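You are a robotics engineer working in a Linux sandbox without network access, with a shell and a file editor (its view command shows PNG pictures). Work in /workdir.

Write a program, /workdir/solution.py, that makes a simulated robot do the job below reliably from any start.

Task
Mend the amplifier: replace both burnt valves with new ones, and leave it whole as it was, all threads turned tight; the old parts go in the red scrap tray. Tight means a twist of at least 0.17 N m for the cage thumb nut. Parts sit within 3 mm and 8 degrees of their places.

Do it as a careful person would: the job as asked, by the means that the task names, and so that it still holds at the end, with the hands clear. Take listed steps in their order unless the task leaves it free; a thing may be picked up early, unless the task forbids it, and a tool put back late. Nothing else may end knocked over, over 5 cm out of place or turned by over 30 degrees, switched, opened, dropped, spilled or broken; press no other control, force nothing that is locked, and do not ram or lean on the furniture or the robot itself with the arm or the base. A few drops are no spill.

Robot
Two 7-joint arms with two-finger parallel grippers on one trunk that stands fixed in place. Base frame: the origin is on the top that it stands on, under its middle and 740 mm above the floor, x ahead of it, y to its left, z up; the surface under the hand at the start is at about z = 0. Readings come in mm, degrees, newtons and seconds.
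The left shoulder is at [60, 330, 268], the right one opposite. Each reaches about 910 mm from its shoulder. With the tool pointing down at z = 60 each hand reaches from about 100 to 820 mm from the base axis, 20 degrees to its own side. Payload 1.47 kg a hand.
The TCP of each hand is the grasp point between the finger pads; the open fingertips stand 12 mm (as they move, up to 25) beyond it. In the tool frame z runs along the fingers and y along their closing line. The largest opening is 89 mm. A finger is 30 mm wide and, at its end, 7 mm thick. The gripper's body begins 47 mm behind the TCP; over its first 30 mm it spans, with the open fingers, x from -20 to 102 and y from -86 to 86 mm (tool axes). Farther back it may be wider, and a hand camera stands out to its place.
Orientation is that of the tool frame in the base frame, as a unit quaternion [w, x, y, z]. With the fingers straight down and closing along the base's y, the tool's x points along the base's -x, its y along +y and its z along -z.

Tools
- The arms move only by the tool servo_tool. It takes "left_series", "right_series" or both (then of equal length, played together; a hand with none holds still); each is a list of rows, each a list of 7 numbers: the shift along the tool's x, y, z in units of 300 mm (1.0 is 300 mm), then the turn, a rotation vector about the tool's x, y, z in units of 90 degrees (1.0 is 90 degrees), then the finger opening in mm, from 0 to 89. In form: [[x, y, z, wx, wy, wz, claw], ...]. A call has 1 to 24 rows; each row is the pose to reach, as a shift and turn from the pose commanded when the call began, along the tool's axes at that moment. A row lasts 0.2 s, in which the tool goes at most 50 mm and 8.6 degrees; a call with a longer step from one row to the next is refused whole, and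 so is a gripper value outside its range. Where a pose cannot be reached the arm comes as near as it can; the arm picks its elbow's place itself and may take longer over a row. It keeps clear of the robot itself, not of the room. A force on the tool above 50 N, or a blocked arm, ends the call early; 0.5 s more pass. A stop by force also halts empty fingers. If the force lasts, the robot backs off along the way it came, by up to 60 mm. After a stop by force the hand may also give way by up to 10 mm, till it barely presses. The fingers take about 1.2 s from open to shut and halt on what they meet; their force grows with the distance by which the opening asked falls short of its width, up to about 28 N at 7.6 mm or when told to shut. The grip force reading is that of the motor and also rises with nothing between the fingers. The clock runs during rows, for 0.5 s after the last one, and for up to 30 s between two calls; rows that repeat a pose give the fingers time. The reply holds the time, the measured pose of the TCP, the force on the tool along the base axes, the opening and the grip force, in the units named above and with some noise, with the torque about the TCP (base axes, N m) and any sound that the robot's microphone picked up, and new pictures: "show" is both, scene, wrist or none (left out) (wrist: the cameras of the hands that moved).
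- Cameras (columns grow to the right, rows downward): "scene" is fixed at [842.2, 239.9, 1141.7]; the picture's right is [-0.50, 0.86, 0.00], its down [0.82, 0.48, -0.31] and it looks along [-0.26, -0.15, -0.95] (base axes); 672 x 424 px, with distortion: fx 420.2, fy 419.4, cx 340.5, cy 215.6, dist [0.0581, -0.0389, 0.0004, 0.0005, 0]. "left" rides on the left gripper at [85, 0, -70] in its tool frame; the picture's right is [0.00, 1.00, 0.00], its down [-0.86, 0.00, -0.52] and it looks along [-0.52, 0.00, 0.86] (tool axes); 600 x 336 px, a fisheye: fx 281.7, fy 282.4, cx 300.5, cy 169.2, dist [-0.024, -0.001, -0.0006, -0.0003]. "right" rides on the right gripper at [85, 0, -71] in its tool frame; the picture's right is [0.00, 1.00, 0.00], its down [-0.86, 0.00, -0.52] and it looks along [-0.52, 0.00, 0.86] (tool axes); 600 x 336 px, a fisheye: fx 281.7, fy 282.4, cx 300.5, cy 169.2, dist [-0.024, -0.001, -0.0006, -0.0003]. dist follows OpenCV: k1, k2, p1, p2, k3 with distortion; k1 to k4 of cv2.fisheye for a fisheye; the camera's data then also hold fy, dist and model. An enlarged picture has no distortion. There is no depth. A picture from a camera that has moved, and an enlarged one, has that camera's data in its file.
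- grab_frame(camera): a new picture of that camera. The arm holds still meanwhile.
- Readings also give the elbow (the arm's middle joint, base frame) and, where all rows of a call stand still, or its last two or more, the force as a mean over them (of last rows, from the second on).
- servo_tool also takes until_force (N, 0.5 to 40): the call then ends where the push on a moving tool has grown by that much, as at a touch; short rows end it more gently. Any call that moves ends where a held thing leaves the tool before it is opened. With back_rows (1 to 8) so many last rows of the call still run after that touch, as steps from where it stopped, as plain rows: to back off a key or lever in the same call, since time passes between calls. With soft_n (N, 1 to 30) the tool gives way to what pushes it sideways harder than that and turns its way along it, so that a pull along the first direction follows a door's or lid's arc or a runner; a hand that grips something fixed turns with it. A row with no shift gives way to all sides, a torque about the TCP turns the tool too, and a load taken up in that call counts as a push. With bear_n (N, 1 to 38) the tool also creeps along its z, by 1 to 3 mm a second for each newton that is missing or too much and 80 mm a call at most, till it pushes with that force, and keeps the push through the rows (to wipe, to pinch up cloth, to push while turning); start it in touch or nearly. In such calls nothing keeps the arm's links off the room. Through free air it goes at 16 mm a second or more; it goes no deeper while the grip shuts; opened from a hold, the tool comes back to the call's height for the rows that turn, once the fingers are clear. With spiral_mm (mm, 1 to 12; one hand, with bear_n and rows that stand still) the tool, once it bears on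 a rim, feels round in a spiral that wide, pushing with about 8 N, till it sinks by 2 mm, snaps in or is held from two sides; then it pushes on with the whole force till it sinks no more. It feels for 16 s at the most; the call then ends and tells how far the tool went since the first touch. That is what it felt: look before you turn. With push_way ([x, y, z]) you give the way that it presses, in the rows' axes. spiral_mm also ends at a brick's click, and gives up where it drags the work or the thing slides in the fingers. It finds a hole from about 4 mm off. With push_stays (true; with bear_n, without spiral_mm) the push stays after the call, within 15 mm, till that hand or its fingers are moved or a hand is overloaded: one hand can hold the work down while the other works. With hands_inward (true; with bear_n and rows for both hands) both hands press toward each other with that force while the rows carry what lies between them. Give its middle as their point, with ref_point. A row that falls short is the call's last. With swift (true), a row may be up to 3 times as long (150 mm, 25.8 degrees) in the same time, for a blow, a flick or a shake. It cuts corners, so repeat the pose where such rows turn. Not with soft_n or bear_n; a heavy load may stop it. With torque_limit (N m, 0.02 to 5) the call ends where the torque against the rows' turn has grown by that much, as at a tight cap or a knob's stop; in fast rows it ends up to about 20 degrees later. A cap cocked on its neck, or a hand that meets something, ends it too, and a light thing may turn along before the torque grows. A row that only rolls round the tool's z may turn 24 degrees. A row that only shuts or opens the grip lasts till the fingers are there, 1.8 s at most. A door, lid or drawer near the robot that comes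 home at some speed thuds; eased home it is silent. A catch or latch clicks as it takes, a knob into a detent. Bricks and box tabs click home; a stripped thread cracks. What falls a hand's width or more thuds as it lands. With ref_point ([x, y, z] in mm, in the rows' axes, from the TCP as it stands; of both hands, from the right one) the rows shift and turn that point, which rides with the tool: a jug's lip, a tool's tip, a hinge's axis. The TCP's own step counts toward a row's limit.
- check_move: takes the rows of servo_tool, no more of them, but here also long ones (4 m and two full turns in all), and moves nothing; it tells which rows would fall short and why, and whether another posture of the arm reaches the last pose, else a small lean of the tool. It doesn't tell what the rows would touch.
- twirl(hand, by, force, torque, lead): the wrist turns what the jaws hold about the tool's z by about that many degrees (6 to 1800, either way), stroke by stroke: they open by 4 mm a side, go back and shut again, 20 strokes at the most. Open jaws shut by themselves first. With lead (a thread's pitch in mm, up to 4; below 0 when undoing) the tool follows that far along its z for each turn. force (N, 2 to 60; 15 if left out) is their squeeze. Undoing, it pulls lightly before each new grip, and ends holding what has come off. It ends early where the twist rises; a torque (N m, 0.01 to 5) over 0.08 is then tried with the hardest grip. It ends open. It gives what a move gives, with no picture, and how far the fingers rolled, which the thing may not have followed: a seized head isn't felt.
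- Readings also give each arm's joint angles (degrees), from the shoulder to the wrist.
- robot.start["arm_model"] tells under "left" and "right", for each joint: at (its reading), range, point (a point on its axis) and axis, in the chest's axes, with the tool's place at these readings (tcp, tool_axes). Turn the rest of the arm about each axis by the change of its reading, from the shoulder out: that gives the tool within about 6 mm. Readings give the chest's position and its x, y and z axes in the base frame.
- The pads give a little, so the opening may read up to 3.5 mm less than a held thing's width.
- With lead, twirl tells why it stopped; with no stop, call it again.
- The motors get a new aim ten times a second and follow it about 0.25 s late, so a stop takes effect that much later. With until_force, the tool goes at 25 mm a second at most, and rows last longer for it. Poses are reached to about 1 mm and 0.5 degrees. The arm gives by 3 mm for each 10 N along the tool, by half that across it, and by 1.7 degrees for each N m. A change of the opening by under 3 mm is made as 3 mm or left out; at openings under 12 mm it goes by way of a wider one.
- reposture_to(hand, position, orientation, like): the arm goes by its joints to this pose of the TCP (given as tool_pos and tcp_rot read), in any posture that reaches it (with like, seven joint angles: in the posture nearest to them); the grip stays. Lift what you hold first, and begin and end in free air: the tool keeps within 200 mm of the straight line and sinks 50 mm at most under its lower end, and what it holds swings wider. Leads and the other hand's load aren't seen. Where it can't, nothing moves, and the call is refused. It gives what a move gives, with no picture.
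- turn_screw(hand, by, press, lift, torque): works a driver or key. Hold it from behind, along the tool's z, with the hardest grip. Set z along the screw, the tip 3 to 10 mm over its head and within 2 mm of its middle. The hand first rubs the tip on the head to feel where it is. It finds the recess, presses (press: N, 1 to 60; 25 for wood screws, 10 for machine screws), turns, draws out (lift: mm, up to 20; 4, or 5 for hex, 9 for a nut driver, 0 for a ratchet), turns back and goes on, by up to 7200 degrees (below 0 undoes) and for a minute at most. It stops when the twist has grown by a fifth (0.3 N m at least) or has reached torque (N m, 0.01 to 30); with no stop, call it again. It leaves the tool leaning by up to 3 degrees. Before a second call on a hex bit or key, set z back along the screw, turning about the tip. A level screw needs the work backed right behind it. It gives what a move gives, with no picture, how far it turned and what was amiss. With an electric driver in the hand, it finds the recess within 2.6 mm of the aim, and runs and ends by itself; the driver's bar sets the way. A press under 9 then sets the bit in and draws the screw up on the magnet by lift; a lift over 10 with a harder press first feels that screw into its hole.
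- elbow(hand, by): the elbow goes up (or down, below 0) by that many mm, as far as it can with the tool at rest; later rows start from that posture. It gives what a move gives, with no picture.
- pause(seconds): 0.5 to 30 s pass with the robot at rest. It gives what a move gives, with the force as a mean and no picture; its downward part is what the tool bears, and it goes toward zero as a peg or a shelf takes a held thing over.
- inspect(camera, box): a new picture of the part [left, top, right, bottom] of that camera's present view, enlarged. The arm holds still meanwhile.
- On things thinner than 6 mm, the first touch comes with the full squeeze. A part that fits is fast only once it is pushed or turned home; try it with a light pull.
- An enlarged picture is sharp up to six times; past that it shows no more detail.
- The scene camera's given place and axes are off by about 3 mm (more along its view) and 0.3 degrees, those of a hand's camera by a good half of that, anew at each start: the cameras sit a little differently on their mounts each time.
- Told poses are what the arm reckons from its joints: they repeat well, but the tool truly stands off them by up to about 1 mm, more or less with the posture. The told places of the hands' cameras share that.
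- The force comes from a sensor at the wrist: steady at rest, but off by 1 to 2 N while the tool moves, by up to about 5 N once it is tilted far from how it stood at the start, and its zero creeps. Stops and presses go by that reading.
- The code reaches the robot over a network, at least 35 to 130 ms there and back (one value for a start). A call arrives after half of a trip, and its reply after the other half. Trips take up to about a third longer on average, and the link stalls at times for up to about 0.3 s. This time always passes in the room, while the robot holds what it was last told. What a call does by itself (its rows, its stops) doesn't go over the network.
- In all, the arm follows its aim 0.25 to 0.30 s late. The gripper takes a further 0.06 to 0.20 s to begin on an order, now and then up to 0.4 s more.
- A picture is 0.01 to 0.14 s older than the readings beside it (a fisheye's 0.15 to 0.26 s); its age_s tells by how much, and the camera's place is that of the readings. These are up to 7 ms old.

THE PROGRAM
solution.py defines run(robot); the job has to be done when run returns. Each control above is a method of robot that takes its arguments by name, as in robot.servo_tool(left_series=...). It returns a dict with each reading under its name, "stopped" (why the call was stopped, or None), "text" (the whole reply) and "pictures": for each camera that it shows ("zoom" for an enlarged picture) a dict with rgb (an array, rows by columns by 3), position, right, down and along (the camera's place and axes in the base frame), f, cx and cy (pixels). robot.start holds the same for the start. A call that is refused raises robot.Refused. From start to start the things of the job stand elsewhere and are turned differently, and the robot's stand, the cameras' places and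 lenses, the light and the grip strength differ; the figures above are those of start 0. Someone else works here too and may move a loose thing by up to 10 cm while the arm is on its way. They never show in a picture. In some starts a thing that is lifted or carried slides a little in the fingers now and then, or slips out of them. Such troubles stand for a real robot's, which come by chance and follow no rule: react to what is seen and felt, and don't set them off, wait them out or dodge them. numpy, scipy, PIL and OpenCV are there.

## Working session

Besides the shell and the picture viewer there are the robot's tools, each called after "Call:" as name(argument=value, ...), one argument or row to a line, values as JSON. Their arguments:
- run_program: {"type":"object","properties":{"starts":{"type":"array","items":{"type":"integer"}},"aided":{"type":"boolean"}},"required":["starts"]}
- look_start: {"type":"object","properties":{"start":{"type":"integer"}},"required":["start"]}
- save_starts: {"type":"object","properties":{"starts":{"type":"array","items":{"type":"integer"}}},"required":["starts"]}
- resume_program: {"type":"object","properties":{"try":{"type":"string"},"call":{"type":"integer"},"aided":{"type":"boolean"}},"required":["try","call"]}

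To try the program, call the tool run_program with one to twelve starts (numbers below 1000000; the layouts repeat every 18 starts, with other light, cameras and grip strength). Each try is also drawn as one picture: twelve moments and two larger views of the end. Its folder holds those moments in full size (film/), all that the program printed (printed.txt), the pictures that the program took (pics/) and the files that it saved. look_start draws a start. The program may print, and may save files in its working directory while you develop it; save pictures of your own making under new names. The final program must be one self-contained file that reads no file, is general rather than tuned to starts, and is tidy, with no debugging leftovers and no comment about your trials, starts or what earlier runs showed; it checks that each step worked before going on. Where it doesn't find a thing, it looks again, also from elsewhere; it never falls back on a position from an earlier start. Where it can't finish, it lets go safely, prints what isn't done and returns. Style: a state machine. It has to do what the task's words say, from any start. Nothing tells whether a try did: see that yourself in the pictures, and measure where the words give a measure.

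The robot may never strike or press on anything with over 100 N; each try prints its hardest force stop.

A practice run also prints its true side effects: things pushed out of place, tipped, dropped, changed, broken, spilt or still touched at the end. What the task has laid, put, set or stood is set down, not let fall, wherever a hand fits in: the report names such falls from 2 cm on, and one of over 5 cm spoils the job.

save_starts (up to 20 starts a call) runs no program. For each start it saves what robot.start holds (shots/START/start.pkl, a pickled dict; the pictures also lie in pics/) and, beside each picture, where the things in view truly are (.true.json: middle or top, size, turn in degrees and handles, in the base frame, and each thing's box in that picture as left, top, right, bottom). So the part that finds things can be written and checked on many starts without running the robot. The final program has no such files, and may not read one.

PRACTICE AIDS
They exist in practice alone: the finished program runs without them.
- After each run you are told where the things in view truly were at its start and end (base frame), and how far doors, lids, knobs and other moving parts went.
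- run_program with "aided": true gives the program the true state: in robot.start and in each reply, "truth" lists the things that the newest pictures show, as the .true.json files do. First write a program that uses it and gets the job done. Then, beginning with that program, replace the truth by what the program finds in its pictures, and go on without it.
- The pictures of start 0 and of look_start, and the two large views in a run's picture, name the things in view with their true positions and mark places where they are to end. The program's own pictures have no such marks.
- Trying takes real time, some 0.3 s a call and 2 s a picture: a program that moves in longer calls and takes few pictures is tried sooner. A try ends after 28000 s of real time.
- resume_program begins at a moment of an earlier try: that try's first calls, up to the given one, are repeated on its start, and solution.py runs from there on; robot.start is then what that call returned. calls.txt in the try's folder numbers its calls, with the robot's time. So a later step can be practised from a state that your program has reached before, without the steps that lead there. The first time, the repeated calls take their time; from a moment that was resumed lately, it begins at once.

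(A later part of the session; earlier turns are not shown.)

```bash
cd /workdir; cat src/h_hand.py
```

```text
# ---------------------------------------------------------------- a hand that knows the room

NUT_GRIP, CAGE_GRIP, VALVE_GRIP = 27.5, 85.0, 32.0
NUT_WIDTH, CAGE_WIDTH, GLASS_WIDTH, PAD_HALF = 24.8, 52.0, 28.8, 15.0
STRIPE_SIDES = (55, -55, 70, -70, 90, -90, 120, -120)
LOW_FLIGHT, ROLL, WIDE_GAPE, NARROW_GAPE = 110.0, 21.0, 46.0, 39.0
TIGHT, TIGHT_ENOUGH = 0.25, 0.215


def from_above(pose, height, side):
    """The tool on a part's axis at that height, its camera turned by side from the part's x."""
    return pose * Pose(EZ * height, pointing_down(side))


def by_the_edge(pose, reach):
    """The tool over a nut, with the pads reaching only so far past its middle along its x."""
    return from_above(pose.moved(pose.R[:, 0] * (reach - PAD_HALF)), NUT_GRIP, 180)


def rolled_for(hold):
    """The turn about a held valve's axis that brings the hand to the side of its x."""
    return flat_pose(0, 0, -heading(hold.R.T @ vec(0.3, 0, -1)))


class Hand(Arm):
    """An arm that finds its way round the things, looks at them, takes them and lets them go."""

    def __init__(self, link, side, room):
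        super().__init__(link, side)
        self.room, self.other, self.calibrations = room, None, 0
        self.home = Pose((420, 380 if side == "left" else -380, 360), pointing_down(0))

    # ---- finding ways

    def outward(self, point):
        return heading(point - self.chain.shoulder)

    def span(self, point):
        return norm((point - self.chain.shoulder)[:2])

    def easiest(self, point, sides):
        """The camera's headings, those first that leave the wrist most room."""
        return sorted(sides, key=lambda side: abs(wrap(side - self.outward(point))))

    def skin(self, claw):
        if self.load:
            return np.vstack([gripper_points(self.load.width), self.load.points(self.load.hold)])
        return gripper_points(claw)

    def load_boxes(self):
        return [self.load.box(self.pose * self.load.hold)] if self.load else []

    def reaches(self, *poses):
        """Whether the tool gets from its home through these poses with the wrist off its stop."""
        start, joints, tall = self.aim, self.joints, self.room.boxes_above(LOW_FLIGHT - 5)
        for pose in (self.home, *poses):
            course = self.course(pose, start, joints, tall)
            if course is None or abs(course[1][6]) > self.chain.high[6] - 12:
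                return False
            start, joints = pose, course[1]
        return True

    def is_clear(self, poses, skin):
        """Whether a way keeps off the things, the other arm and whatever else lies on the table."""
        poses = [a.toward(b, share) for a, b in zip(poses, poses[1:]) for share in (0, 0.33, 0.67)] + poses[-1:]
        world = np.array([pose(skin) for pose in poses])
        other = self.other.shape() + self.other.load_boxes()
        gaps = np.minimum(self.room.clearance(poses, skin), distance_to(other, world).min(1))
        heights = world[..., 2].min(1)
        gap, height = 22.0, LOW_FLIGHT
        for end in (0, -1):
            away = np.linalg.norm((world - world[end])[..., :2], axis=-1).max(1)
            gap = np.minimum(gap, gaps[end] - 2 + 0.2 * away)
            height = np.minimum(height, heights[end] - 10 + np.maximum(0, away - 60))
        return bool(np.all((gaps >= gap) & (heights >= height)))

    def way_to(self, goal, skin):
        """The poses on a clear way to the goal, straight or over the things; or None."""
        tall = self.room.boxes_above(LOW_FLIGHT - 5)
        for height in (0, 150, 200, 250, 300, 370):
            raised = [pose.moved(EZ * (height - pose.p[2])) for pose in (self.aim, goal) if pose.p[2] < height - 10]
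            if height and not raised:
                continue
            poses, joints = [self.aim], self.joints
            for station in raised + [goal]:
                course = self.course(station, poses[-1], joints, tall)
                if course is None:
                    break
                poses, joints = poses + course[0] + course[0][-1:], course[1]
            else:
                if self.is_clear(poses, skin):
                    return poses
        return None

    # ---- moving

    def try_flight(self, goal, claw=None):
        """Goes to the goal through free air, slowly where it sinks low. Tells whether there was a way."""
        claw = self.claw if claw is None or self.load else claw
        if max(self.aim.gap(goal)) < 0.5 and claw == self.claw:
            return True
        skin = self.skin(max(claw, self.claw))
        poses = self.way_to(goal, skin)
        if poses is None:
            return False
        rows = []
        for a, b in zip(poses, poses[1:] + poses[-1:]):
            sinks = b.p[2] < a.p[2] - 5 and b(skin)[:, 2].min() < LOW_FLIGHT - 10
            rows += self.line(a, b, claw, 16 if sinks else 50, 25)
        self.check_free(self.play(rows, swift=True))
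        if max(self.pose.gap(goal)) > 3:
            self.aim = self.pose
            self.move(goal, rest=1)
        return max(self.pose.gap(goal)) < 4

    def fly(self, goal, claw=None):
        if not (self.try_flight(goal, claw) or self.try_flight(self.home, claw) and self.try_flight(goal, claw)):
            raise Setback(f"the {self.side} hand finds no way to {goal.p.round()}")

    def raise_elbow(self):
        """Raises the elbow if it has sunk to one side."""
        if abs(self.joints[2]) > 35:
            self.link.call("elbow", hand=self.side, by=200)
            self.aim = self.pose

    def go_home(self):
        if max(self.aim.gap(self.home)) > 3:
            self.fly(self.home, 89)
            self.raise_elbow()

    def check_free(self, stopped):
        """Makes sure that a move has met nothing."""
        self.check_load()
        if not stopped and norm(self.force) > 15:
            self.go(self.pose)
            stopped = "it presses on something"
        if stopped:
            raise Setback(f"the {self.side} hand was stopped: {stopped}")

    def move(self, *poses, **options):
        """A straight move that is to meet nothing."""
        self.check_free(self.go(*poses, **options))

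    def feel(self, goal, force, step=5.0):
        """A slow straight move. Tells whether it met something."""
        stopped = self.go(goal, step=step, until_force=force)
        self.check_load()
        return bool(stopped)

    def grope(self, force, spiral):
        """Feels round with the load for a way in, and comes back to the middle if there is none."""
        start, way = self.aim, [float(v) for v in self.aim.R.T @ -EZ]
        stopped = self.play([(start, self.claw)] * 2, bear_n=force, push_way=way, spiral_mm=spiral)
        self.check_load()
        if not stopped:
            self.move(start.moved(EZ * (self.aim.p - start.p)[2]), step=3)

    def push_down(self, limit, lowest):
        """Pushes down in short steps to a snap, that force or that height, trimming out the arm's sideways give."""
        line, snaps = self.pose, self.link.snaps
        for _ in range(14):
            here, force = self.pose, self.force
            if self.link.snaps > snaps or force[2] > limit or here.p[2] < lowest:
                break
            trim = (line.p - here.p + 0.15 * force) * (1, 1, 0)
            if self.go(Pose(self.aim.p + trim - 3.5 * EZ, line.R @ here.R.T @ self.aim.R), rest=1):
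                break
        self.go(Pose((*line.p[:2], self.pose.p[2]), line.R), step=5)
        self.check_load()

    def line_up(self, goal):
        """Goes to the goal exactly."""
        self.move(goal, step=25)
        self.settle(goal)

    def wind_up(self, direction):
        """Rolls the wrist to the end from which it can turn furthest that way, and returns how far that is."""
        back, forth = self.roll_room()
        self.play(self.rolls(self.aim, (back + 6) if direction > 0 else (forth - 6), self.claw))
        return direction * (forth - back - 12)

    def wrench(self):
        """Rolls on slowly while the wrist has room. Tells whether the nut bears a tight twist, or twice halts one."""
        halts = 0
        for _ in range(6):
            start, twist, room = self.aim, -self.torque[2], self.roll_room()[1] - 8
            if twist >= TIGHT_ENOUGH or halts == 2 or room < 15:
                break
            stopped = self.play(self.rolls(start, min(room, 70), self.claw, twist=5),
                                torque_limit=float(np.clip(TIGHT - twist, 0.12, 0.28)))
            halts += bool(stopped) and start.gap(self.aim)[1] < 10
        return halts == 2 or -self.torque[2] >= TIGHT_ENOUGH

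    def draw_back(self, distance):
        """Backs off along the tool's axis, or straight up where that way is barred."""
        back = self.aim.advanced(-distance)
        if not self.course(back, self.aim, self.joints, []) or self.feel(back, 20 if self.load else 6, 10):
            self.feel(self.aim.moved(EZ * distance), 20, 10)

    def withdraw(self):
        """Draws back from whatever the fingers are close to."""
        self.grip(self.claw if self.load else max(self.claw, min(89, self.opening + 8)), rest=1)
        near = self.room.amplifier and self.room.clearance([self.aim], self.skin(self.claw))[0] < 25
        if near or norm(self.aim.p - self.other.aim.p) < 200:
            self.draw_back(60)
        self.check_load()

    # ---- looking

    def try_look(self, point, radius, distance, side=None, slant=18.0):
        """A close-up of the point from about that side, with the tool leaning outward if it is far; or None."""
        outward = self.outward(point)
        side = outward if side is None else side
        for further, swing, lean in itertools.product((0, 70), (0, 35, -35, 70, -70), (0, 15, 30)):
            axes = turn(level(outward - 90), lean) @ pointing_down(side + swing)
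            goal = self.camera.vantage(point, axes, distance + further, slant)
            if self.room.clearance([goal], self.skin(89))[0] > 12 and self.try_flight(goal, 89):
                view = self.camera.close_up(point, radius)
                view.screens += self.load_boxes() + self.other.load_boxes()
                return view
        return None

    def look(self, point, radius, distance, side=None, slant=18.0):
        view = self.try_look(point, radius, distance, side, slant)
        if view is None:
            raise Setback(f"the {self.side} camera gets no view of {point.round()}")
        return view

    def look_round(self, point, radius, distance, swings=(70, -70)):
        """Close-ups from those of several sides that the hand gets to."""
        views = [self.try_look(point, radius, distance, self.outward(point) + swing, 16) for swing in swings]
        return [view for view in views if view]

    def calibrate(self, outline, pose, height, radius, distance):
        """Finds how far the camera sits off its told place, and returns the views that this took."""
        point, side = pose(EZ * height), self.outward(pose.p) + (0, 40, -40)[self.calibrations % 3]
        self.calibrations += 1
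        views = [self.look(point, radius, distance, side + swing, slant) for swing, slant in ((-90, 32), (90, 32), (90, 6))]
        error = mount_error(views, outline, pose, height)
        if error is None:
            raise Setback(f"the {self.side} camera's views do not agree")
        self.camera.error = error
        return [view.placed(view.pose.moved(view.tool.R @ error)) for view in views]

    def sight(self, part, pose, slack):
        """The part's pose as the camera sees it from here, or None if it is not about there."""
        outline, middle, radius = LOOKS[part.kind]
        view = self.camera.close_up(pose(EZ * middle), radius + 4)
        screens = self.room.boxes(part) if part.kind == "valve" else ()
        fit = fit_outline([view], outline, pose, slack, screens)
        return fit.pose if fit.support > 0.45 else None

    def see_loose(self, part, near, swings=(70, -70)):
        """The pose of a part that lies about at that place of a floor, from close views; or None."""
        room = self.room
        outline, middle, radius = LOOKS[part.kind]
        views = self.look_round(near(EZ * max(middle, 18)), radius + 47, 230, swings)
        if not views:
            return None
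        if part.kind != "valve":
            fit = fit_outline(views, outline, near, [8, 8, 0, 0, 0, 6 if part is room.cage else 0])
            return fit.pose if fit.support > 0.55 else None
        floor, screens = near.p[2], room.boxes(part)
        base = Plan(views, near.p, 40, 2.0, room.part_boxes(part)).locate(base_pattern(floor), [0])[0][1].p + EZ * floor
        pose = fit_loose_valve(views, base, screens)
        if pose is None and norm(base - near.p) > 10:
            pose = fit_loose_valve(views, near.p, screens)
        if pose is None or looks_burnt(views, pose) != (part in room.burnt):
            return None
        if abs(pose.R[2, 2]) > 0.15:
            return pose
        return flat_pose(*pose(EZ * VALVE_BASE)[:2], heading(pose.R[:, 2])) * resting_valve(-2, floor)

    def see_seated(self, part, seat):
        """The pose of a part that sits on that seat or a little above it, from close views; or None."""
        outline, middle, radius = LOOKS[part.kind]
        views, tilt = self.look_round(seat(EZ * (middle + 5)), radius + 15, 200), 4 * (part.kind == "valve")
        if not views:
            return None
        screens = self.room.boxes_above(seat.p[2] + 15, part) if part.kind == "valve" else ()
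        fit = fit_outline(views, outline, seat.moved(EZ * 5), [2, 2, 7, tilt, tilt, 0], screens)
        return fit.pose if fit.support > 0.45 else None

    def circle(self, pose, screens, slack):
        """Looks at a valve from over its top at three rolls; returns its pose, x toward its stripe, or None."""
        back, forth = self.roll_room()
        way, views = math.copysign(120, back + forth), []
        for roll in ((back + forth) / 2 - way, way, way):
            rows = self.rolls(self.aim, roll, self.claw)
            self.play(rows + rows[-1:] * 2)
            views.append(self.camera.close_up(pose.p, 52))
        fit = fit_outline(views, valve_outline, pose, slack, screens)
        pose, clarity = stripe_turned(views, fit.pose, screens)
        return pose if fit.support > 0.4 and clarity > 0.12 else None

    def see_load(self):
        """Measures how the load sits between the fingers, which keep it in their middle plane."""
        part = self.load
        outline, middle, radius = LOOKS[part.kind]
        pivot = part.hold(EZ * middle) * (1, 0, 1)
        axes = axes_from(part.hold.R[:, 2] * (1, 0, 1), part.hold.R[:, 0] * (1, part.kind != "cage", 1))
        held = Pose(pivot, axes).advanced(-middle)
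        view = self.camera.close_up(self.pose(pivot), radius)
        view.screens = self.finger_boxes()
        merits = {}
        for shift, tilt in ((2, 3), (6, 12), (12, 25)):
            if max(merits, default=0) < 0.58:
                fit = fit_outline([view], outline, view.tool * held, [shift, 1.5, shift, 0, tilt, 0],
                                  frame=view.tool * Pose(pivot, np.eye(3)))
                merits[fit.support - norm(fit.pose(EZ * middle) - view.tool(pivot)) / 150] = fit.pose
        self.check_load()
        if max(merits) < 0.42:
            raise Setback(f"the {part.name} is not seen as it should sit in the {self.side} hand")
        part.hold = view.tool.inverse() * merits[max(merits)]

    # ---- choosing grips and places

    def top_grip(self, valve, pose):
        """A grip on a valve's top, and the socket that the hand can plug it into with that grip, if there is one."""
        room, skin = self.room, gripper_points(GLASS_WIDTH + 12)
        sockets = sorted(room.free_seats(valve), key=lambda socket: -self.span((room.amplifier * socket).p))
        for lean, side, socket in itertools.product((0, 14), STRIPE_SIDES, sockets):
            grip = Pose(EZ * VALVE_GRIP, pointing_down(side, lean))
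            seated = room.amplifier * socket * grip
            if (room.clearance([seated, pose * grip], skin, valve).min() > 3
                    and self.reaches(seated.moved(EZ * 125), seated) and self.reaches(pose * grip)):
                return pose * grip, socket
        for side in self.easiest(pose.p, pose.yaw + np.arange(0, 360, 30)):
            tool = from_above(pose, VALVE_GRIP, side - pose.yaw)
            if room.clearance([tool], skin, valve)[0] > 3 and self.reaches(tool):
                return tool, None
        raise Setback(f"the {self.side} hand has no grip on the {valve.name}")

    def lying_grip(self, valve, pose, uses, gape):
        """The best grip of one of these uses on a valve that lies or leans: (tool, width, gape), or None."""
        grips = [grip for grip in valve_grips(pose) if grip[1] in uses]
        if not grips or self.span(pose.p) > 780:
            return None
        gaps = np.min([self.room.clearance([grip[2].advanced(-back) for grip in grips], gripper_points(gape), valve)
                       for back in (0, 12, 50)], 0)
        ranks = sorted((grip[0] - min(gap, 4) / 2, k) for k, (grip, gap) in enumerate(zip(grips, gaps))
                       if gap >= 1.5 + min(valve.misses, 2))
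        for _, k in ranks[:60]:
            if self.reaches(grips[k][2].advanced(-60), grips[k][2]):
                return (*grips[k][2:], gape)
        return None

    def rolling_stroke(self, valve, uses):
        """How shut fingertips on top of a valve roll it toward where it can be taken so: (tool, way), or None."""
        pose, room, skin = valve.pose, self.room, gripper_points(12)
        if abs(pose.R[2, 2]) > 0.15 or self.span(pose.p) > 780:
            return None
        for distance, sign in itertools.product((15, 30, 45), (1, -1)):
            way = sign * unit(np.cross(EZ, pose.R[:, 2]))
            track = np.array([pose(EZ * z) + way * gone for z in (-30, -10, 10, 35) for gone in (10, distance)])
            if (distance_to(room.boxes(valve), track).min() < 13
                    or not self.lying_grip(valve, pose.moved(way * distance), uses, WIDE_GAPE)):
                continue
            sides = self.easiest(pose.p, (heading(way), heading(-way)))
            for side, lean, (along, radius) in itertools.product(sides, (0, 10), ((11, 14.4), (VALVE_BASE, 16))):
                touch = pose(EZ * along) + EZ * radius - way * ROLL / 2
                tool = Pose(touch, pointing_down(side, lean)).advanced(-fingertip(12))
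                ends = [tool, tool.moved(way * 2 * ROLL)]
                if room.clearance(ends, skin, valve).min() > 5 and self.reaches(tool.moved(EZ * 40), *ends):
                    return tool, way
        return None

    def parkings(self, part, hold, reserved=()):
        """Poses on bare table for a nut or the cage that the hand reaches with that hold, the best first."""
        room, options = self.room, []
        (length, _), (width, _), _ = EXTENTS[part.kind]
        cells = room.floor_cells[::2, ::2].reshape(-1, 3)
        floor_room = room.floor_room(reserved)
        cells = cells[floor_room(cells) > width + 10]
        costs = [norm(cell - room.amplifier.p) / 100 + max(0, 280 - norm(cell - room.block.p)) / 30
                 + max(0, self.span(cell) - 600) / 30 for cell in cells]
        for yaw in range(0, 360, 15):
            spine = np.outer(np.linspace(-1, 1, 7) * (length - 0.6 * width), level(yaw))
            spares = floor_room(cells[:, None] + spine).min(1) - width
            side = yaw + hold.inverse().yaw
            options += [(cost - min(spare, 40) / 8 + abs(wrap(side - self.outward(cell))) / 120, *cell[:2], yaw)
                        for cell, cost, spare in zip(cells, costs, spares) if spare > 10]
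        skin = gripper_points(2 * width + 24)
        for _, x, y, yaw in sorted(options):
            tool = flat_pose(x, y, yaw) * hold.inverse()
            if (room.clearance([tool.moved(EZ * 15), tool.moved(EZ * 60)], skin).min() > 14
                    and self.reaches(tool.moved(EZ * 90), tool)):
                yield flat_pose(x, y, yaw)

    # ---- taking and letting go

    def check_load(self):
        part = self.load
        if part and self.opening < part.width - 6:
            part.state, part.pose, self.load = "missing", self.pose * part.hold, None
            raise Setback(f"the {part.name} has slipped out of the {self.side} hand")

    def close_on(self, part, tool, width):
        """Comes in along the tool's axis and shuts on the part."""
        depth, gape = (tool.p - self.aim.p) @ tool.R[:, 2], self.claw
        self.line_up(tool.advanced(-depth))
        before = self.aim
        if self.feel(before.advanced(depth), 5):
            short = (tool.p - self.pose.p) @ tool.R[:, 2]
            if short > 2.5:
                self.go(before)
                raise Setback(f"the {self.side} fingers met something {short:.0f} mm short of the {part.name}")
        self.settle(tool)
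        found = self.grip(max(12, width - 14) if width > 20 else 0)
        if abs(found - width) > 3.5:
            self.grip(gape)
            self.go(before)
            raise Setback(f"the {self.side} fingers shut to {found:.0f} mm on the {part.name}")

    def carry(self, part, pose):
        """Notes that the part between the fingers, which has that pose, now goes with the hand."""
        if part.state == "loose":
            self.room.vacate(part, pose)
        part.state, part.rise, part.width, part.hold = "held", 0.0, self.opening, self.pose.inverse() * pose
        self.load, part.rolls = part, 0

    def take(self, part, pose, tool, width):
        self.close_on(part, tool, width)
        self.carry(part, pose)

    def take_over(self, part, pose, tool, width):
        """Takes the other hand's load; that hand opens and draws back."""
        giver = self.other
        self.take(part, pose, tool, width)
        giver.load = None
        giver.grip(giver.opening + 23)
        giver.move(giver.aim.advanced(-65), step=25)
        self.check_load()

    def draw_out(self, distance, step):
        """Lifts the load slowly out of its seat, and leaves it there if it does not come."""
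        start = self.aim
        stopped = self.go(start.moved(EZ * distance), step=step)
        self.check_load()
        if stopped or self.force[2] < -7:
            name = self.load.name
            self.feel(start, 8)
            self.let_go("missing", 60, 12)
            raise Setback(f"the {name} does not come out")

    def let_go(self, state, back, gape=14):
        """Opens and draws back along the tool's axis."""
        part, self.load = self.load, None
        part.state, part.pose = state, self.pose * part.hold
        self.grip(part.width + gape)
        self.draw_back(back)

    def set_down(self, tool, state):
        """Lowers the load until it rests, with the tool about there, and lets go."""
        self.fly(tool.moved(EZ * 30))
        self.move(tool.moved(EZ * 16), step=8)
        touched = self.feel(tool.moved(-EZ * 12), 2.5)
        if not touched or self.pose.p[2] > tool.p[2] + 12:
            self.move(tool.moved(EZ * 30))
            raise Setback(f"the {self.load.name} does not come to rest where it should")
        self.let_go(state, 45)

    def lay_down(self, options, floor, state, suits=lambda x, y, yaw: True):
        """Lays the held valve on a floor, at the best suitable (cost, x, y, heading of its top) that the hand reaches."""
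        valve, room = self.load, self.room
        rolled, skin = rolled_for(valve.hold), gripper_points(valve.width + 14)
        slopes = (28, 36, 45) if abs(valve.hold.R[2, 2]) > 0.8 else (-2, 15, 28)
        options = sorted((cost + slope / 10, x, y, yaw, slope) for cost, x, y, yaw in options for slope in slopes)
        for _, x, y, yaw, slope in options[:3000]:
            tool = flat_pose(x, y, yaw) * resting_valve(slope, floor) * rolled * valve.hold.inverse()
            way = [tool.moved(EZ * 3), tool.moved(EZ * 30), *(tool.advanced(-back) for back in (15, 30, 45))]
            if (room.clearance(way, skin).min() > 4 and room.clearance(way, skin[skin[:, 2] < -60]).min() > 12
                    and self.reaches(tool.moved(EZ * 100), tool, tool.advanced(-45)) and suits(x, y, yaw)
                    and self.try_flight(tool.moved(EZ * 30))):
                self.set_down(tool, state)
                valve.pose = flat_pose(x, y, yaw) * resting_valve(-2, floor)
                return
        raise Setback(f"there is no place to lay the {valve.name}")

    def lower_onto(self, seat, early, force=3):
        """Lowers the load along the seat's axis; tells how far above the seat it meets that force."""
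        tool = seat * self.load.hold.inverse()
        self.line_up(tool.moved(EZ * (early + 5)))
        self.feel(self.aim.moved(-EZ * (early + 9)), force, 2.5)
        return self.height_over(seat)

    def height_over(self, seat):
        return (self.pose * self.load.hold).p[2] - seat.p[2]
```

```bash
cd /workdir; sed -n 1,380p src/i_job.py
```

```text
# ---------------------------------------------------------------- the job

PITCH, SNUG, ON_RIM = 1.0, 0.13, 10.8
SHUT, NUT_SHUT, NUT_GAPE = 2.0, NUT_WIDTH - 14, NUT_WIDTH + 8
PASSING, FIRM = ("passing",), ("passing", "firm")
HANDOVERS = {giver: Pose((500, -130 * way, 270), axes_from(level(80 * way) + 0.84 * EZ, EZ) @ turn(EZ, 15 * way))
             for giver, way in (("right", 1), ("left", -1))}
TURNOVER, FINGER_GAP = Pose((500, -60, 280), axes_from(EY + EZ, EZ) @ turn(EX, -35)), 2.5
LAST_RESORTS = {"give_up": "lower_loads", "lower_loads": "finish", "finish": "report"}


class Job:
    """The state machine: each state does one step, checks it and names the next state.

    A state that fails raises a Setback, which leads through recover and survey back to choose."""

    def __init__(self, robot):
        self.link, self.room = Link(robot), Room()
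        hands = {side: Hand(self.link, side, self.room) for side in HANDS}
        self.left, self.right = self.hands = tuple(hands.values())
        self.left.other, self.right.other = self.right, self.left
        for side, hand in hands.items():
            hand.camera = Camera(self.link, side, hands)
        self.scene = Camera(self.link, "scene", hands)
        self.first_views = [self.scene.lens, self.left.camera.lens, self.right.camera.lens]
        self.hand = self.part = self.socket = self.purpose = self.grip = self.stroke = None
        self.measured = False
        self.visits, self.setbacks = collections.Counter(), collections.Counter()

    def step(self, state):
        self.visits[state] += 1
        try:
            return getattr(self, state)()
        except (Setback, self.link.robot.Refused, np.linalg.LinAlgError) as setback:
            print(f"{state}: {setback}")
            self.setbacks[state] += 1
            hopeless = self.setbacks[state] >= 6 or sum(self.setbacks.values()) >= 20
            return LAST_RESORTS.get(state, "give_up" if hopeless else "recover")

    def nearest(self, point):
        return sorted(self.hands, key=lambda hand: hand.span(point))

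    # ---- deciding

    def choose(self):
        room, cage = self.room, [self.room.cage]
        if self.visits["choose"] > 150:
            return "give_up"
        for self.hand in self.hands:
            if self.hand.load:
                self.part = self.hand.load
                return "use_load"
        steps = [(room.nuts + cage + room.burnt, "missing", "search_seats"),
                 (room.nuts, "stray", "fetch_part"), (room.nuts, "fitted", "undo_nut"), (cage, "fitted", "lift_cage"),
                 (room.burnt, "loose", "fetch_lying"), (room.burnt, "fitted", "pull_valve"),
                 (room.new, "started", "press_valve"), (room.new, "missing", "search_seats"),
                 (room.new, "standing", "fetch_standing"), (room.new, "loose", "fetch_lying"),
                 (cage, "loose", "fetch_part"), (room.nuts, "started", "tighten_nut"),
                 (room.nuts, "loose", "fetch_part")]
        for parts, state, step in steps:
            for self.part in parts:
                if self.part.state == state:
                    return step if self.measured or state == "missing" else "measure"
        return "finish"

    def use_load(self):
        room, part = self.room, self.part
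        if part in room.burnt:
            return "scrap" if self.hand is self.left else "set_aside"
        if part in room.new:
            return "measure" if self.purpose == "plug" and not self.measured else self.purpose
        if self.hand is self.right:
            return "take_nut_back"
        if any(other.state != "mended" for other in room.new + [room.cage] if other is not part):
            return "park"
        if part is room.cage:
            return "fit_cage" if self.measured else "park"
        return "fit_nut" if self.measured else "measure"

    # ---- looking over the table

    def survey(self):
        room, known = self.room, self.room.amplifier
        views, self.first_views = self.first_views, []
        for side in (90, 0, -90):
            self.left.go_home()
            self.right.go_home()
            views.append(self.right.look(vec(580, -240, 0), 900, 480, -side))
            self.right.go_home()
            views += [self.left.look(point, 900, 480, side) for point in (vec(560, 100, 0), vec(600, 420, 0))]
            views.append(self.scene.whole())
            if room.furnish(views):
                break
        else:
            raise Setback("the amplifier, the tray and the valve block are not all in sight")
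        if known and np.all(np.less(known.gap(room.amplifier), (9, 3))):
            room.amplifier = known
        room.map_floor(views)
        return "choose"

    def measure(self):
        """Fixes the amplifier's pose by its two posts."""
        hand, room, places = self.left, self.room, []
        self.right.go_home()
        for seat in room.posts:
            nut = next((nut for nut in room.nuts if nut.seat is seat and nut.state in ON_SEAT), None)
            outline = nut_outline if nut else stud_outline if room.cage.state in ON_SEAT else post_outline
            pose, height = (room.where(nut), NUT_HEIGHT) if nut else (room.amplifier * seat, STUD_TOP - CAGE_TOP)
            if hand.camera.error.any():
                swings = ((45, -45), (100, 10), (-10, -100))[self.setbacks["measure"] % 3]
                views = [hand.look(pose(EZ * height), 32, 170, hand.outward(pose.p) + swing, 16) for swing in swings]
            else:
                views = hand.calibrate(outline, pose, height, 32, 155)
            fit = fit_outline(views, outline, seek_outline(views, outline, pose, 16, 0, 0.8), [2, 2, 0, 0, 0, 0])
            if fit.support < 0.45:
                raise Setback("a post of the amplifier is not where it was")
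            places.append(fit.pose.p)
        if abs(norm((places[0] - places[1])[:2]) - 2 * POST_X) > 1.5:
            raise Setback("the amplifier's posts do not match")
        room.amplifier = flat_pose(*np.mean(places, 0)[:2], heading(places[0] - places[1]))
        self.measured = True
        return "choose"

    def check_seat(self):
        """Looks whether the part that was just fitted sits right down."""
        hand, part = self.hand, self.part
        seat = self.room.where(part)
        pose = hand.sight(part, seat, [0.7, 0.7, 5, 0, 0, 0])
        if pose is None or abs(pose.p[2] - seat.p[2]) > 3:
            pose = hand.see_seated(part, seat)
        if pose is None:
            part.state, part.pose = "missing", seat
        elif pose.p[2] - seat.p[2] > 3:
            self.reopen(part.seat, pose)
        else:
            return "choose"
        raise Setback(f"the {part.name} does not sit in its place")

    def reopen(self, seat, pose):
        """Notes that the part is on that seat with that pose, and has to come off it."""
        part = self.part
        part.state = "standing" if part in self.room.new else "fitted"
        part.seat, part.pose, part.rise = seat, pose, max(0.0, pose.p[2] - seat.p[2])

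    # ---- searching for a missing part

    def pick_out(self, parts, places):
        """Looks closely at the likely places in turn, for parts of one sort. Tells whether all were found."""
        room, parts, looks = self.room, list(parts), 0
        swings = ((70, -70), (110, -20), (20, -110))[self.part.misses % 3]
        for near in places:
            if not parts or looks >= 6:
                break
            if distance_to(room.part_boxes(), near(EZ * 10)[None])[0] < 8:
                continue
            part, looks = parts[0], looks + 1
            hand = self.nearest(near.p)[0] if part.kind == "valve" else self.left
            hand.other.go_home()
            pose = hand.see_loose(part, near, swings)
            if pose:
                scrapped, stray = part in room.burnt and room.in_tray(pose.p), part.kind == "nut" and near.p[2] > 0
                part.state, part.pose = "scrapped" if scrapped else "stray" if stray else "loose", pose
                parts.pop(0)
        return not parts

    def search_seats(self):
        room, part = self.room, self.part
        for seat in room.free_seats(part) if part.pose else ():
            place = room.amplifier * seat
            if norm((place.p - part.pose.p)[:2]) < 35:
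                hand = self.nearest(place.p)[0] if part in room.new else self.left
                hand.other.go_home()
                pose = hand.see_seated(part, place)
                if pose:
                    self.reopen(seat, pose)
                    return "choose"
        by_block = part in room.new and (part.pose is None or norm(part.pose.p - room.block.p) < 170)
        return "search_block" if by_block else "search_near"

    def search_near(self):
        part = self.part
        centre = part.pose.p * (1, 1, 0)
        hand = self.nearest(centre)[0]
        hand.other.go_home()
        views = hand.look_round(centre, 260, 400, (80, -80))
        if views and self.pick_out([part], self.room.likely_places(part.kind, views, centre, 220)):
            return "choose"
        return "search_block" if part in self.room.new else "search_table"

    def search_block(self):
        """Looks for the new valves in the block's holes, then round about it."""
        hand, room = self.right, self.room
        self.left.go_home()
        wide = hand.look(room.block.p, 300, 400, 100)
        fit = fit_outline([wide], block_outline, room.block, [8, 8, 0, 0, 0, 5], fine=1.0)
        if fit.support < 0.4:
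            raise Setback("the valve block is not where it was")
        if hand.camera.error.any():
            views = [hand.look(fit.pose(EZ * 30), 130, 240, hand.outward(fit.pose.p) + swing, 22) for swing in (90, -90)]
        else:
            views = hand.calibrate(block_outline, fit.pose, BLOCK_HEIGHT, 130, 240)
        room.block = fit_outline(views, block_outline, fit.pose, [4, 4, 0, 0, 0, 2]).pose
        for valve in room.new:
            if valve.state == "standing" and valve.pose.p[2] < SEATED_HEIGHT - 10:
                valve.state = "missing"
        wanted = [valve for valve in room.new if valve.state == "missing"]
        for x in both(HOLE_X):
            hole = room.block * flat_pose(x, 0, 0, STANDING_HEIGHT)
            fit = fit_outline(views, valve_outline, hole, [2, 2, 0, 3, 3, 0], block_boxes(room.block))
            if wanted and fit.support > 0.45:
                valve = wanted.pop(0)
                valve.state, valve.pose = "standing", fit.pose
        if not wanted or self.pick_out(wanted, room.likely_places("valve", [wide] + views, room.block.p, 260)):
            return "choose"
        self.part = next(valve for valve in wanted if valve.state == "missing")
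        return "search_table"

    def search_table(self):
        room, part = self.room, self.part
        centres = [vec(x, y, 0) for x in (340, 620) for y in (-380, -120, 140, 400)]
        for centre in sorted(centres, key=lambda centre: norm(centre - (part.pose or room.block).p)):
            hand = self.nearest(centre)[0]
            hand.other.go_home()
            views = hand.look_round(centre, 260, 400, (80, -80))
            if views and self.pick_out([part], room.likely_places(part.kind, views, centre, 180)[:3]):
                return "choose"
        if part in room.burnt and part.misses:
            part.state = "lost"
        raise Setback(f"the {part.name} is not found")

    def find_again(self):
        """Looks where a valve that was just moved has come to rest."""
        valve = self.part
        valve.state, base = "missing", valve.pose(EZ * VALVE_BASE)
        self.pick_out([valve], [flat_pose(base[0], base[1], 0, self.room.floor_under(base))])
        return "choose"

    # ---- nuts and cage

    def grasp_nut(self, direction):
        """Shuts on a nut that is on its post, with the wrist ready for a stroke that way."""
        hand, nut = self.left, self.part
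        pose = self.room.where(nut)
        self.right.go_home()
        hand.fly(from_above(pose, NUT_GRIP + 45, hand.outward(pose.p) - pose.yaw), 36)
        pose = hand.sight(nut, pose, [4, 4, 0, 0, 0, 0])
        if pose is None:
            raise Setback("the thumb nut is not where it was")
        self.hand, self.stroke = hand, hand.wind_up(direction)
        hand.close_on(nut, from_above(pose, NUT_GRIP, hand.aim.yaw - pose.yaw), NUT_WIDTH)

    def undo_nut(self):
        """Turns the nut stroke by stroke, until a light pull lifts it."""
        hand, nut = self.left, self.part
        self.grasp_nut(-1)
        lead = PITCH * self.stroke / 360
        for _ in range(12):
            rows = [(hand.aim, NUT_SHUT)] + hand.rolls(hand.aim, self.stroke, NUT_SHUT, lead)
            end, pull = rows[-1][0], bool(nut.rise > 4.2)
            nut.rise -= lead
            stopped = hand.play(rows + [(end.advanced(-3), NUT_SHUT)] * 3 * pull, swift=True)
            if stopped or abs(hand.opening - NUT_WIDTH) > 3:
                nut.state, nut.pose = "missing", self.room.where(nut)
                raise Setback("the fingers have lost the thumb nut")
            if pull and hand.force[2] > -2.5:
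                hand.carry(nut, hand.pose * from_above(flat_pose(0, 0, 0), NUT_GRIP, 0).inverse())
                hand.draw_out(20, 5)
                return "choose"
            hand.play([(end, NUT_SHUT)] * pull + [(end, NUT_GAPE)] + hand.rolls(end, -self.stroke, NUT_GAPE))
        nut.state, nut.pose = "missing", self.room.amplifier * nut.seat
        raise Setback("the thumb nut does not come off")

    def lift_cage(self):
        hand, cage = self.left, self.part
        pose = self.room.where(cage)
        side = hand.easiest(pose.p, (pose.yaw, pose.yaw + 180))[0] - pose.yaw
        self.right.go_home()
        hand.fly(from_above(pose, CAGE_GRIP + 60, side), 75)
        pose = hand.sight(cage, pose, [4, 4, 0, 0, 0, 3])
        if pose is None:
            raise Setback("the cage is not where it was")
        hand.take(cage, pose, from_above(pose, CAGE_GRIP, side), CAGE_WIDTH)
        hand.draw_out(18, 5)
        hand.move(hand.aim.advanced(-100), step=20)
        return "choose"

    def park(self):
        """Sets a nut or the cage on bare table; a nut leaves the cage its place."""
        hand, room, part, reserved = self.left, self.room, self.part, []
        hand.raise_elbow()
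        hand.see_load()
        if part is not room.cage and room.cage.state == "fitted":
            hold = from_above(flat_pose(0, 0, 0), CAGE_GRIP, 0).inverse()
            reserved = [cage_box(place) for place in itertools.islice(hand.parkings(room.cage, hold), 1)]
        for place in itertools.islice(hand.parkings(part, part.hold, reserved), 80):
            tool = place * part.hold.inverse()
            if hand.try_flight(tool.moved(EZ * 30)):
                hand.set_down(tool, "loose")
                part.pose = flat_pose(*part.pose.p[:2], part.pose.yaw)
                return "choose"
        hand.go_home()
        raise Setback(f"there is no room on the table for the {part.name}")

    def fetch_part(self):
        hand, room, part = self.left, self.room, self.part
        pose, is_cage = part.pose, part is room.cage
        height, width = (CAGE_GRIP, CAGE_WIDTH) if is_cage else (NUT_GRIP, NUT_WIDTH)
        sides = hand.easiest(pose.p, pose.yaw + np.arange(0, 360, 180 if is_cage else 15))
        for gape, side in itertools.product((width + 20, width + 9), np.array(sides) - pose.yaw):
            tool = from_above(pose, height, side)
            onward = [from_above(room.amplifier * part.seat, height + 115, side)] if is_cage else []
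            if (room.clearance([tool.moved(EZ * 7), tool.moved(EZ * 50)], gripper_points(gape), part).min() > 4
                    and hand.reaches(tool) and hand.reaches(*onward)):
                break
        else:
            if part.state == "stray":
                part.state = "loose"
                return "choose"
            raise Setback(f"the {part.name} lies where the hand cannot take it")
        self.right.go_home()
        hand.fly(tool.advanced(-50), gape)
        pose = hand.sight(part, pose, [4, 4, 0, 0, 0, 3 * is_cage])
        if pose is None:
            part.state = "missing"
            return "choose"
        hand.take(part, pose, from_above(pose, height, side), width)
        hand.move(hand.aim.advanced(-40), step=15)
        return "choose"

    def fit_cage(self):
        hand, room, cage = self.left, self.room, self.part
        seat = room.amplifier * cage.seat
        self.right.go_home()
        hand.fly((seat * cage.hold.inverse()).moved(EZ * 122))
        hand.see_load()
        tool = seat * cage.hold.inverse()
        hand.move(tool.moved(EZ * 122))
        if not hand.feel(tool.moved(EZ * 18), 5) and hand.lower_onto(seat, 11) > 3:
            hand.grope(8, 4)
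        if hand.height_over(seat) > 3:
            hand.move(tool.moved(EZ * 122), step=15)
            raise Setback("the cage does not go onto its posts")
        hand.let_go("mended", 60, 20)
        return "check_seat"

    def fit_nut(self):
        hand, room, nut = self.left, self.room, self.part
        nut.seat = room.free_seats(nut)[0]
        seat = room.amplifier * nut.seat
        hand.fly(from_above(seat, NUT_GRIP + 48, hand.outward(seat.p) - seat.yaw))
        self.stroke = hand.wind_up(1)
        hand.grip(hand.claw, rest=1)
        hand.see_load()
        fit = fit_outline([hand.camera.close_up(seat(EZ * 6), 14)], stud_outline, seat, [2.5, 2.5, 0, 0, 0, 0])
        if fit.support < 0.4:
            raise Setback("the post is not where it was")
        seat = Pose(fit.pose.p, turn(EZ, (hand.aim * nut.hold).yaw))
        if hand.lower_onto(seat, 11) > 8.5:
            hand.grope(6, 3)
        rise, held = hand.height_over(seat), nut.hold.inverse()
        if rise <= 2 and self.visits["take_nut_edge"] < 6:
            return "take_nut_edge"
        if not 2 < rise < 8.5:
            hand.move(hand.aim.advanced(-30))
            raise Setback("the thumb nut does not find its post")
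        nut.rise = rise
        if norm(held.p - EZ * NUT_GRIP) > 2.5 or angle_between(held.R[:, 2], -EZ) > 3.5:
            hand.let_go("started", 45, 8)
            return "choose"
        nut.state, hand.load = "started", None
        return "screw_down"

    def take_nut_edge(self):
        """A nut that slides over its thread is upside down. Takes it anew so that a part of it stands out sideways."""
        hand, nut = self.left, self.part
        pose = flat_pose(*(hand.pose * nut.hold).p[:2], hand.aim.yaw + 180, CAGE_TOP)
        hand.let_go("fitted", 15, 10)
        hand.take(nut, pose, by_the_edge(pose, 4), NUT_WIDTH)
        hand.draw_out(20, 5)
        return "turn_nut_over"
```

```bash
cd /workdir; sed -n 381,720p src/i_job.py
```

```text
    def turn_nut_over(self):
        """The right hand takes the nut by its faces and rolls half a turn."""
        giver, taker, nut = self.left, self.right, self.part
        giver.fly(TURNOVER * nut.hold.inverse())
        giver.see_load()
        pose, tips = giver.pose * nut.hold, PAD_HALF + nut.hold(EZ * NUT_HEIGHT / 2)[0] + FINGER_GAP
        if tips > 9.5:
            raise Setback("too little of the thumb nut stands out")
        tool = pose * Pose((tips + fingertip(NUT_HEIGHT), 0, NUT_HEIGHT / 2), axes_from(-EX, EY))
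        taker.fly(tool.advanced(-45), NUT_HEIGHT + 14)
        taker.take_over(nut, pose, tool, NUT_HEIGHT)
        taker.play(taker.rolls(taker.aim, math.copysign(180, sum(taker.roll_room())), taker.claw))
        nut.hold *= Pose(EZ * NUT_HEIGHT, turn(EX, 180))
        return "take_nut_back"

    def take_nut_back(self):
        giver, taker, nut = self.right, self.left, self.part
        giver.fly(TURNOVER * nut.hold.inverse())
        pose, reach = giver.pose * nut.hold, nut.hold.p[2] - fingertip(NUT_HEIGHT) - FINGER_GAP
        taker.fly(by_the_edge(pose, reach).advanced(-45), NUT_WIDTH + 14)
        seen = taker.sight(nut, pose, [3, 4, 0, 0, 0, 0])
        giver.check_load()
        if seen is None:
            raise Setback("the thumb nut is not seen in the right hand")
        aside = (seen.p - pose.p) @ pose.R[:, 1] * pose.R[:, 1]
        taker.take_over(nut, seen, by_the_edge(pose.moved(aside), reach), NUT_WIDTH)
        giver.go_home()
        return "choose"

    def tighten_nut(self):
        self.grasp_nut(1)
        return "screw_down"

    def screw_down(self):
        """Runs the nut down in quick strokes until it is snug, then tightens it slowly."""
        hand, nut = self.left, self.part
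        for _ in range(12):
            if abs(hand.grip(NUT_SHUT) - NUT_WIDTH) > 3:
                nut.state, nut.pose = "missing", self.room.where(nut)
                raise Setback("the fingers have lost the thumb nut")
            start, lead = hand.aim, min(PITCH * self.stroke / 360, nut.rise)
            snug = hand.play(hand.rolls(start, self.stroke, NUT_SHUT, lead), swift=True, torque_limit=SNUG)
            if snug and hand.wrench():
                nut.state, nut.rise = "mended", 0.0
                hand.grip(NUT_GAPE)
                hand.move(hand.aim.advanced(-45))
                return "check_seat"
            turned = (start.yaw - hand.aim.yaw + 5) % 360 - 5
            lead *= turned / self.stroke
            nut.rise -= lead
            end = start * Pose(EZ * lead, turn(EZ, turned))
            hand.play([(hand.aim, NUT_GAPE)] + hand.rolls(end, -turned, NUT_GAPE))
        nut.state = "fitted"
        raise Setback("the thumb nut does not get tight")

    # ---- burnt valves

    def pull_valve(self):
        hand, room, valve = self.left, self.room, self.part
        pose = room.where(valve)
        side = hand.easiest(pose.p, (pose.yaw + 90, pose.yaw - 90))[0] - pose.yaw
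        self.right.go_home()
        hand.fly(from_above(pose, VALVE_GRIP + 75, side), 44)
        fit = fit_outline([hand.camera.close_up(room.amplifier(EZ * DECK), 130)], amplifier_outline(False),
                          room.amplifier, [2, 2, 0, 0, 0, 1], room.boxes_above(TRANSFORMER_TOP + 5), fine=0.8)
        if fit.support < 0.35 or norm(fit.pose.p - room.amplifier.p) > 2.5:
            self.measured = False
            raise Setback("the amplifier is not where it was")
        hand.take(valve, pose, from_above(pose, VALVE_GRIP, side), GLASS_WIDTH)
        hand.draw_out(27, 3)
        hand.move(hand.aim.advanced(-105), step=30)
        return "choose"

    def see_tray(self):
        """Looks at the tray anew, and returns that view."""
        room = self.room
        view = self.left.look(room.tray(EZ * 15), 150, 300, None, 12)
        near = seek_outline([view], tray_outline, room.tray, 24, 4, 2.0)
        fit = fit_outline([view], tray_outline, near, [4, 4, 0, 0, 0, 2], fine=1.0)
        if fit.support * fit.seen < 0.4:
            raise Setback("the tray is not where it was")
        room.tray = fit.pose
        return view

    def scrap(self):
        hand, room = self.left, self.room
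        hand.raise_elbow()
        hand.see_load()
        self.see_tray()
        options, others = [], [other.box(other.pose) for other in room.burnt if other.state == "scrapped"]
        for x, y, yaw in itertools.product(range(-50, 51, 10), range(-70, 71, 10), range(0, 360, 15)):
            spine = flat_pose(x, y, yaw)(np.outer((-14, 0, 25, 50), EX))
            to_walls = np.min((71, 96) - np.abs(spine[:, :2]))
            spare = min(to_walls, distance_to(others, room.tray(spine) + EZ * 18).min()) - 16
            if spare > 6:
                place = room.tray * flat_pose(x, y, yaw)
                inward = wrap(place.yaw + 180 - hand.outward(place.p))
                options.append((max(inward / 40, -inward / 12) - min(spare, 24) / 5, *place.p[:2], place.yaw))
        hand.lay_down(options, TRAY_FLOOR, "scrapped")
        return "check_tray"

    def check_tray(self):
        """Counts the valves in the tray and notes how they lie."""
        room, view, poses = self.room, self.see_tray(), []
        for merit, near in Plan([view], room.tray.p, 120, 3.0).locate(base_pattern(TRAY_FLOOR), [0], 5, 28):
            if merit > 0.1 and room.in_tray(near.p) and len(poses) < len(room.burnt):
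                pose = fit_loose_valve([view], near.p + EZ * TRAY_FLOOR, [])
                if pose and all(norm(pose.p - other.p) > 22 for other in poses):
                    poses.append(pose)
        for valve in room.burnt:
            if valve.state == "scrapped":
                valve.state, valve.pose = ("scrapped", poses.pop()) if poses else ("missing", valve.pose)
        return "choose"

    # ---- new valves, and valves that lie

    def fetch_standing(self):
        room, valve = self.room, self.part
        hand = self.nearest(valve.pose.p)[0]
        hand.other.go_home()
        hand.fly(from_above(valve.pose, VALVE_GRIP + 55, hand.outward(valve.pose.p) - valve.pose.yaw), 60)
        pose = hand.circle(valve.pose, room.boxes(valve), [3, 3, 0, 3, 3, 0])
        if pose is None:
            valve.state = "missing"
            return "choose"
        tool, self.socket = hand.top_grip(valve, pose)
        self.purpose = "plug" if self.socket else "set_aside"
        hand.fly(tool.advanced(-55), GLASS_WIDTH + 14)
        hand.take(valve, pose, tool, GLASS_WIDTH)
        hand.draw_out(24, 5)
        hand.move(hand.aim.moved(EZ * 60), step=30)
        return "choose"

    def fetch_lying(self):
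        """Decides how to get at a valve: take it as it is wanted, roll it clear first, or move it to open table."""
        valve, hands = self.part, self.nearest(self.part.pose.p)
        ways = [(self.left, FIRM, "scrap") if valve in self.room.burnt else (hands[0], PASSING, "hand_over")]
        ways += [(hand, uses, "set_aside") for uses in (FIRM, ("pinch",)) for hand in hands]
        for self.hand, uses, self.purpose in ways:
            self.grip = self.hand.lying_grip(valve, valve.pose, uses, WIDE_GAPE)
            self.stroke = not self.grip and valve.rolls < 4 and self.hand.rolling_stroke(valve, uses)
            if self.stroke:
                return "roll_away"
            self.grip = self.grip or self.hand.lying_grip(valve, valve.pose, uses, NARROW_GAPE)
            if self.grip:
                return "pick_up"
        raise Setback(f"the {valve.name} lies where no hand can take it")

    def hover(self, tool, claw):
        """Goes to that pose by a lying valve and returns how the valve has shifted, or None if it is gone."""
        hand, valve = self.hand, self.part
        hand.other.go_home()
        hand.fly(tool, 55)
        pose = hand.sight(valve, valve.pose, [0, 3, 3, 4, 0, 0])
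        if pose is None:
            valve.state = "missing"
            return None
        hand.grip(claw)
        shift, valve.pose = pose * valve.pose.inverse(), pose
        return shift

    def pick_up(self):
        hand, valve, (tool, width, gape) = self.hand, self.part, self.grip
        shift = self.hover(tool.advanced(-60), gape)
        if shift:
            hand.take(valve, valve.pose, shift * tool, width - 0.4)
            hand.move(hand.aim.advanced(-40), step=10)
        return "choose"

    def roll_away(self):
        """Rolls a valve off what it lies against, under the fingertips."""
        hand, valve, (tool, way) = self.hand, self.part, self.stroke
        valve.rolls += 1
        shift = self.hover(tool.moved(EZ * 50), 12)
        if shift is None:
            return "choose"
        tool = shift * tool
        hand.line_up(tool.moved(EZ * 8))
        if not hand.feel(tool.moved(-EZ * 4), 2):
            raise Setback(f"the fingertips do not meet the {valve.name}")
        hand.go(hand.aim.moved(way * 2 * ROLL), step=4, rest=2, bear_n=3)
        hand.move(hand.aim.moved(EZ * 8), step=2)
        hand.move(hand.aim.moved(EZ * 40))
        valve.pose = valve.pose.moved(way * ROLL)
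        return "find_again"

    def set_aside(self):
        """Lays a valve on open table, where the hand that is to have it can take it well."""
        hand, room, valve = self.hand, self.room, self.part
        taker, uses = (self.left, FIRM) if valve in room.burnt else (hand, PASSING)

        @functools.cache
        def suits(x, y, yaw):
            poses = [flat_pose(x, y, yaw) * resting_valve(-2, 0).moved(EY * roll) for roll in (-12, 12)]
            return all(taker.lying_grip(valve, pose, uses, WIDE_GAPE) for pose in poses)

        here, cells, options = hand.pose * valve.hold, room.floor_cells[::3, ::3].reshape(-1, 3), []
        floor_room = room.floor_room()
        cells = np.array([cell for cell in cells[floor_room(cells) > 30]
                          if taker.span(cell) < min(660, taker.other.span(cell) - 30) and hand.span(cell) < 680])
        for yaw in range(0, 360, 20) if len(cells) else ():
            spares = floor_room(cells[:, None] + np.outer((-14, 20, 54), level(yaw))).min(1)
            options += [(norm(cell - here.p) / 100 - min(spare, 75) / 10 + max(0, 380 - hand.span(cell)) / 40
                         + abs(wrap(yaw + 180 - taker.outward(cell))) / 90, *cell[:2], yaw)
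                        for cell, spare in zip(cells, spares) if spare > 34]
        hand.other.go_home()
        hand.go_home()
        hand.lay_down(options, 0, "loose", suits)
        return "find_again"

    def hand_over(self):
        """One hand holds the valve up by its base; the other finds its stripe and takes it by the top."""
        giver, taker, valve = self.hand, self.hand.other, self.part
        rolled = rolled_for(valve.hold)
        giver.fly(HANDOVERS[giver.side] * rolled * valve.hold.inverse())
        giver.see_load()
        pose = giver.pose * valve.hold
        taker.fly(from_above(pose * rolled.inverse(), VALVE_GRIP + 55, 0), 60)
        pose = taker.circle(pose, [], [3, 3, 3, 3, 3, 0])
        giver.check_load()
        if pose is None:
            raise Setback("the valve's stripe is not seen")
        tool, self.socket = taker.top_grip(valve, pose)
        taker.fly(tool.advanced(-55), GLASS_WIDTH + 14)
        taker.take_over(valve, pose, tool, GLASS_WIDTH)
        self.purpose = "plug" if self.socket else "set_aside"
        giver.go_home()
        return "choose"

    def plug(self):
        hand, room, valve = self.hand, self.room, self.part
        seat = room.amplifier * self.socket
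        hand.other.go_home()
        hand.fly((seat * valve.hold.inverse()).moved(EZ * 125))
        hand.see_load()
        tool = seat * valve.hold.inverse()
        hand.move(tool.moved(EZ * 125))
        hand.move(tool.moved(EZ * 70), step=20, rest=2)
        rim = seat.moved(EZ * (SOCKET_TOP - SEATED_HEIGHT))
        fit = fit_outline([hand.camera.close_up(rim.p, 28)], socket_outline, rim, [5, 5, 0, 0, 0, 2], fine=0.3)
        if fit.support < 0.5:
            hand.move(tool.moved(EZ * 125))
            raise Setback("the socket is not where it was")
        seat = seat.moved(fit.pose.p - rim.p)
        self.measured &= norm(fit.pose.p - rim.p) < 2
        snaps = self.link.snaps
        if hand.lower_onto(seat, 14, 7) > ON_RIM:
            hand.grope(10, 4)
        if hand.height_over(seat) > ON_RIM:
            hand.draw_out(20, 4)
            hand.move(tool.moved(EZ * 125), step=20)
            raise Setback("the new valve does not go into its socket")
        if self.link.snaps == snaps:
            hand.push_down(24, tool.p[2] - 1)
        valve.seat, home = self.socket, self.link.snaps > snaps
        hand.let_go("mended" if home else "started", 75, 12)
        return "check_seat" if home else "choose"

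    def press_valve(self):
        """Presses a valve that has not snapped in on its top, with shut fingertips, and feels how high it ends."""
        hand, valve, snaps = self.left, self.part, self.link.snaps
        self.hand = hand
        seat = self.room.amplifier * valve.seat
        side = hand.easiest(seat.p, (seat.yaw, seat.yaw + 180))[0] - seat.yaw
        tool = from_above(seat, VALVE_TOP + fingertip(SHUT), side)
        self.right.go_home()
        hand.fly(tool.moved(EZ * 45), 44)
        pose = hand.sight(valve, seat.moved(EZ * 5), [1.5, 1.5, 6, 3, 3, 0])
        if pose is None:
            valve.state, valve.pose = "missing", seat
            return "choose"
        hand.grip(SHUT)
        hand.line_up(tool.moved(EZ * 18))
        hand.feel(tool.moved(-EZ * 4), 3, 2.5)
        hand.push_down(40, tool.p[2] - 3)
        rise = hand.pose.p[2] - tool.p[2]
        hand.go(tool.moved(EZ * 15), step=5)
        hand.grip(44)
        hand.move(tool.moved(EZ * 45))
        if self.link.snaps == snaps and abs(rise) > 2:
            valve.state, valve.pose = "missing", seat
            raise Setback("the new valve does not go home")
        valve.state = "mended"
        return "check_seat"

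    # ---- setbacks, and the end

    def recover(self):
        """Draws back, and doubts more with each setback on the same part."""
        part, self.measured = self.part, False
        if part:
            part.misses += 1
            if part.state in ("loose", "stray", "standing"):
                part.state = "missing"
            elif part.state == "held" and part.misses % 3 == 0:
                self.purpose = "set_aside"
        for hand in self.hands:
            hand.withdraw()
        return "choose" if self.left.load is self.room.cage and part.misses % 2 else "survey"

    def give_up(self):
        for self.hand in self.hands:
            self.hand.withdraw()
            self.part = self.hand.load
            if self.part and self.part.kind == "valve":
                self.set_aside()
            elif self.part:
                self.park()
        return "finish"

    def lower_loads(self):
        """Lets a load that finds no place straight down onto whatever is beneath it."""
        for hand in self.hands:
            if hand.load and hand.feel(hand.aim.moved(-EZ * hand.aim.p[2]), 3):
                hand.let_go("loose", 60)
        return "finish"

    def finish(self):
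        for hand in self.hands:
            hand.try_flight(hand.home, 89)
        return "report"

    def report(self):
        undone = [f"{part.name} ({part.state})" for part in self.room.parts if part.state not in ("mended", "scrapped")]
        print("Not done: " + ", ".join(undone) if undone else "The amplifier is mended.")
        return None


def run(robot):
    job, state = Job(robot), "survey"
    while state:
        state = job.step(state)
```

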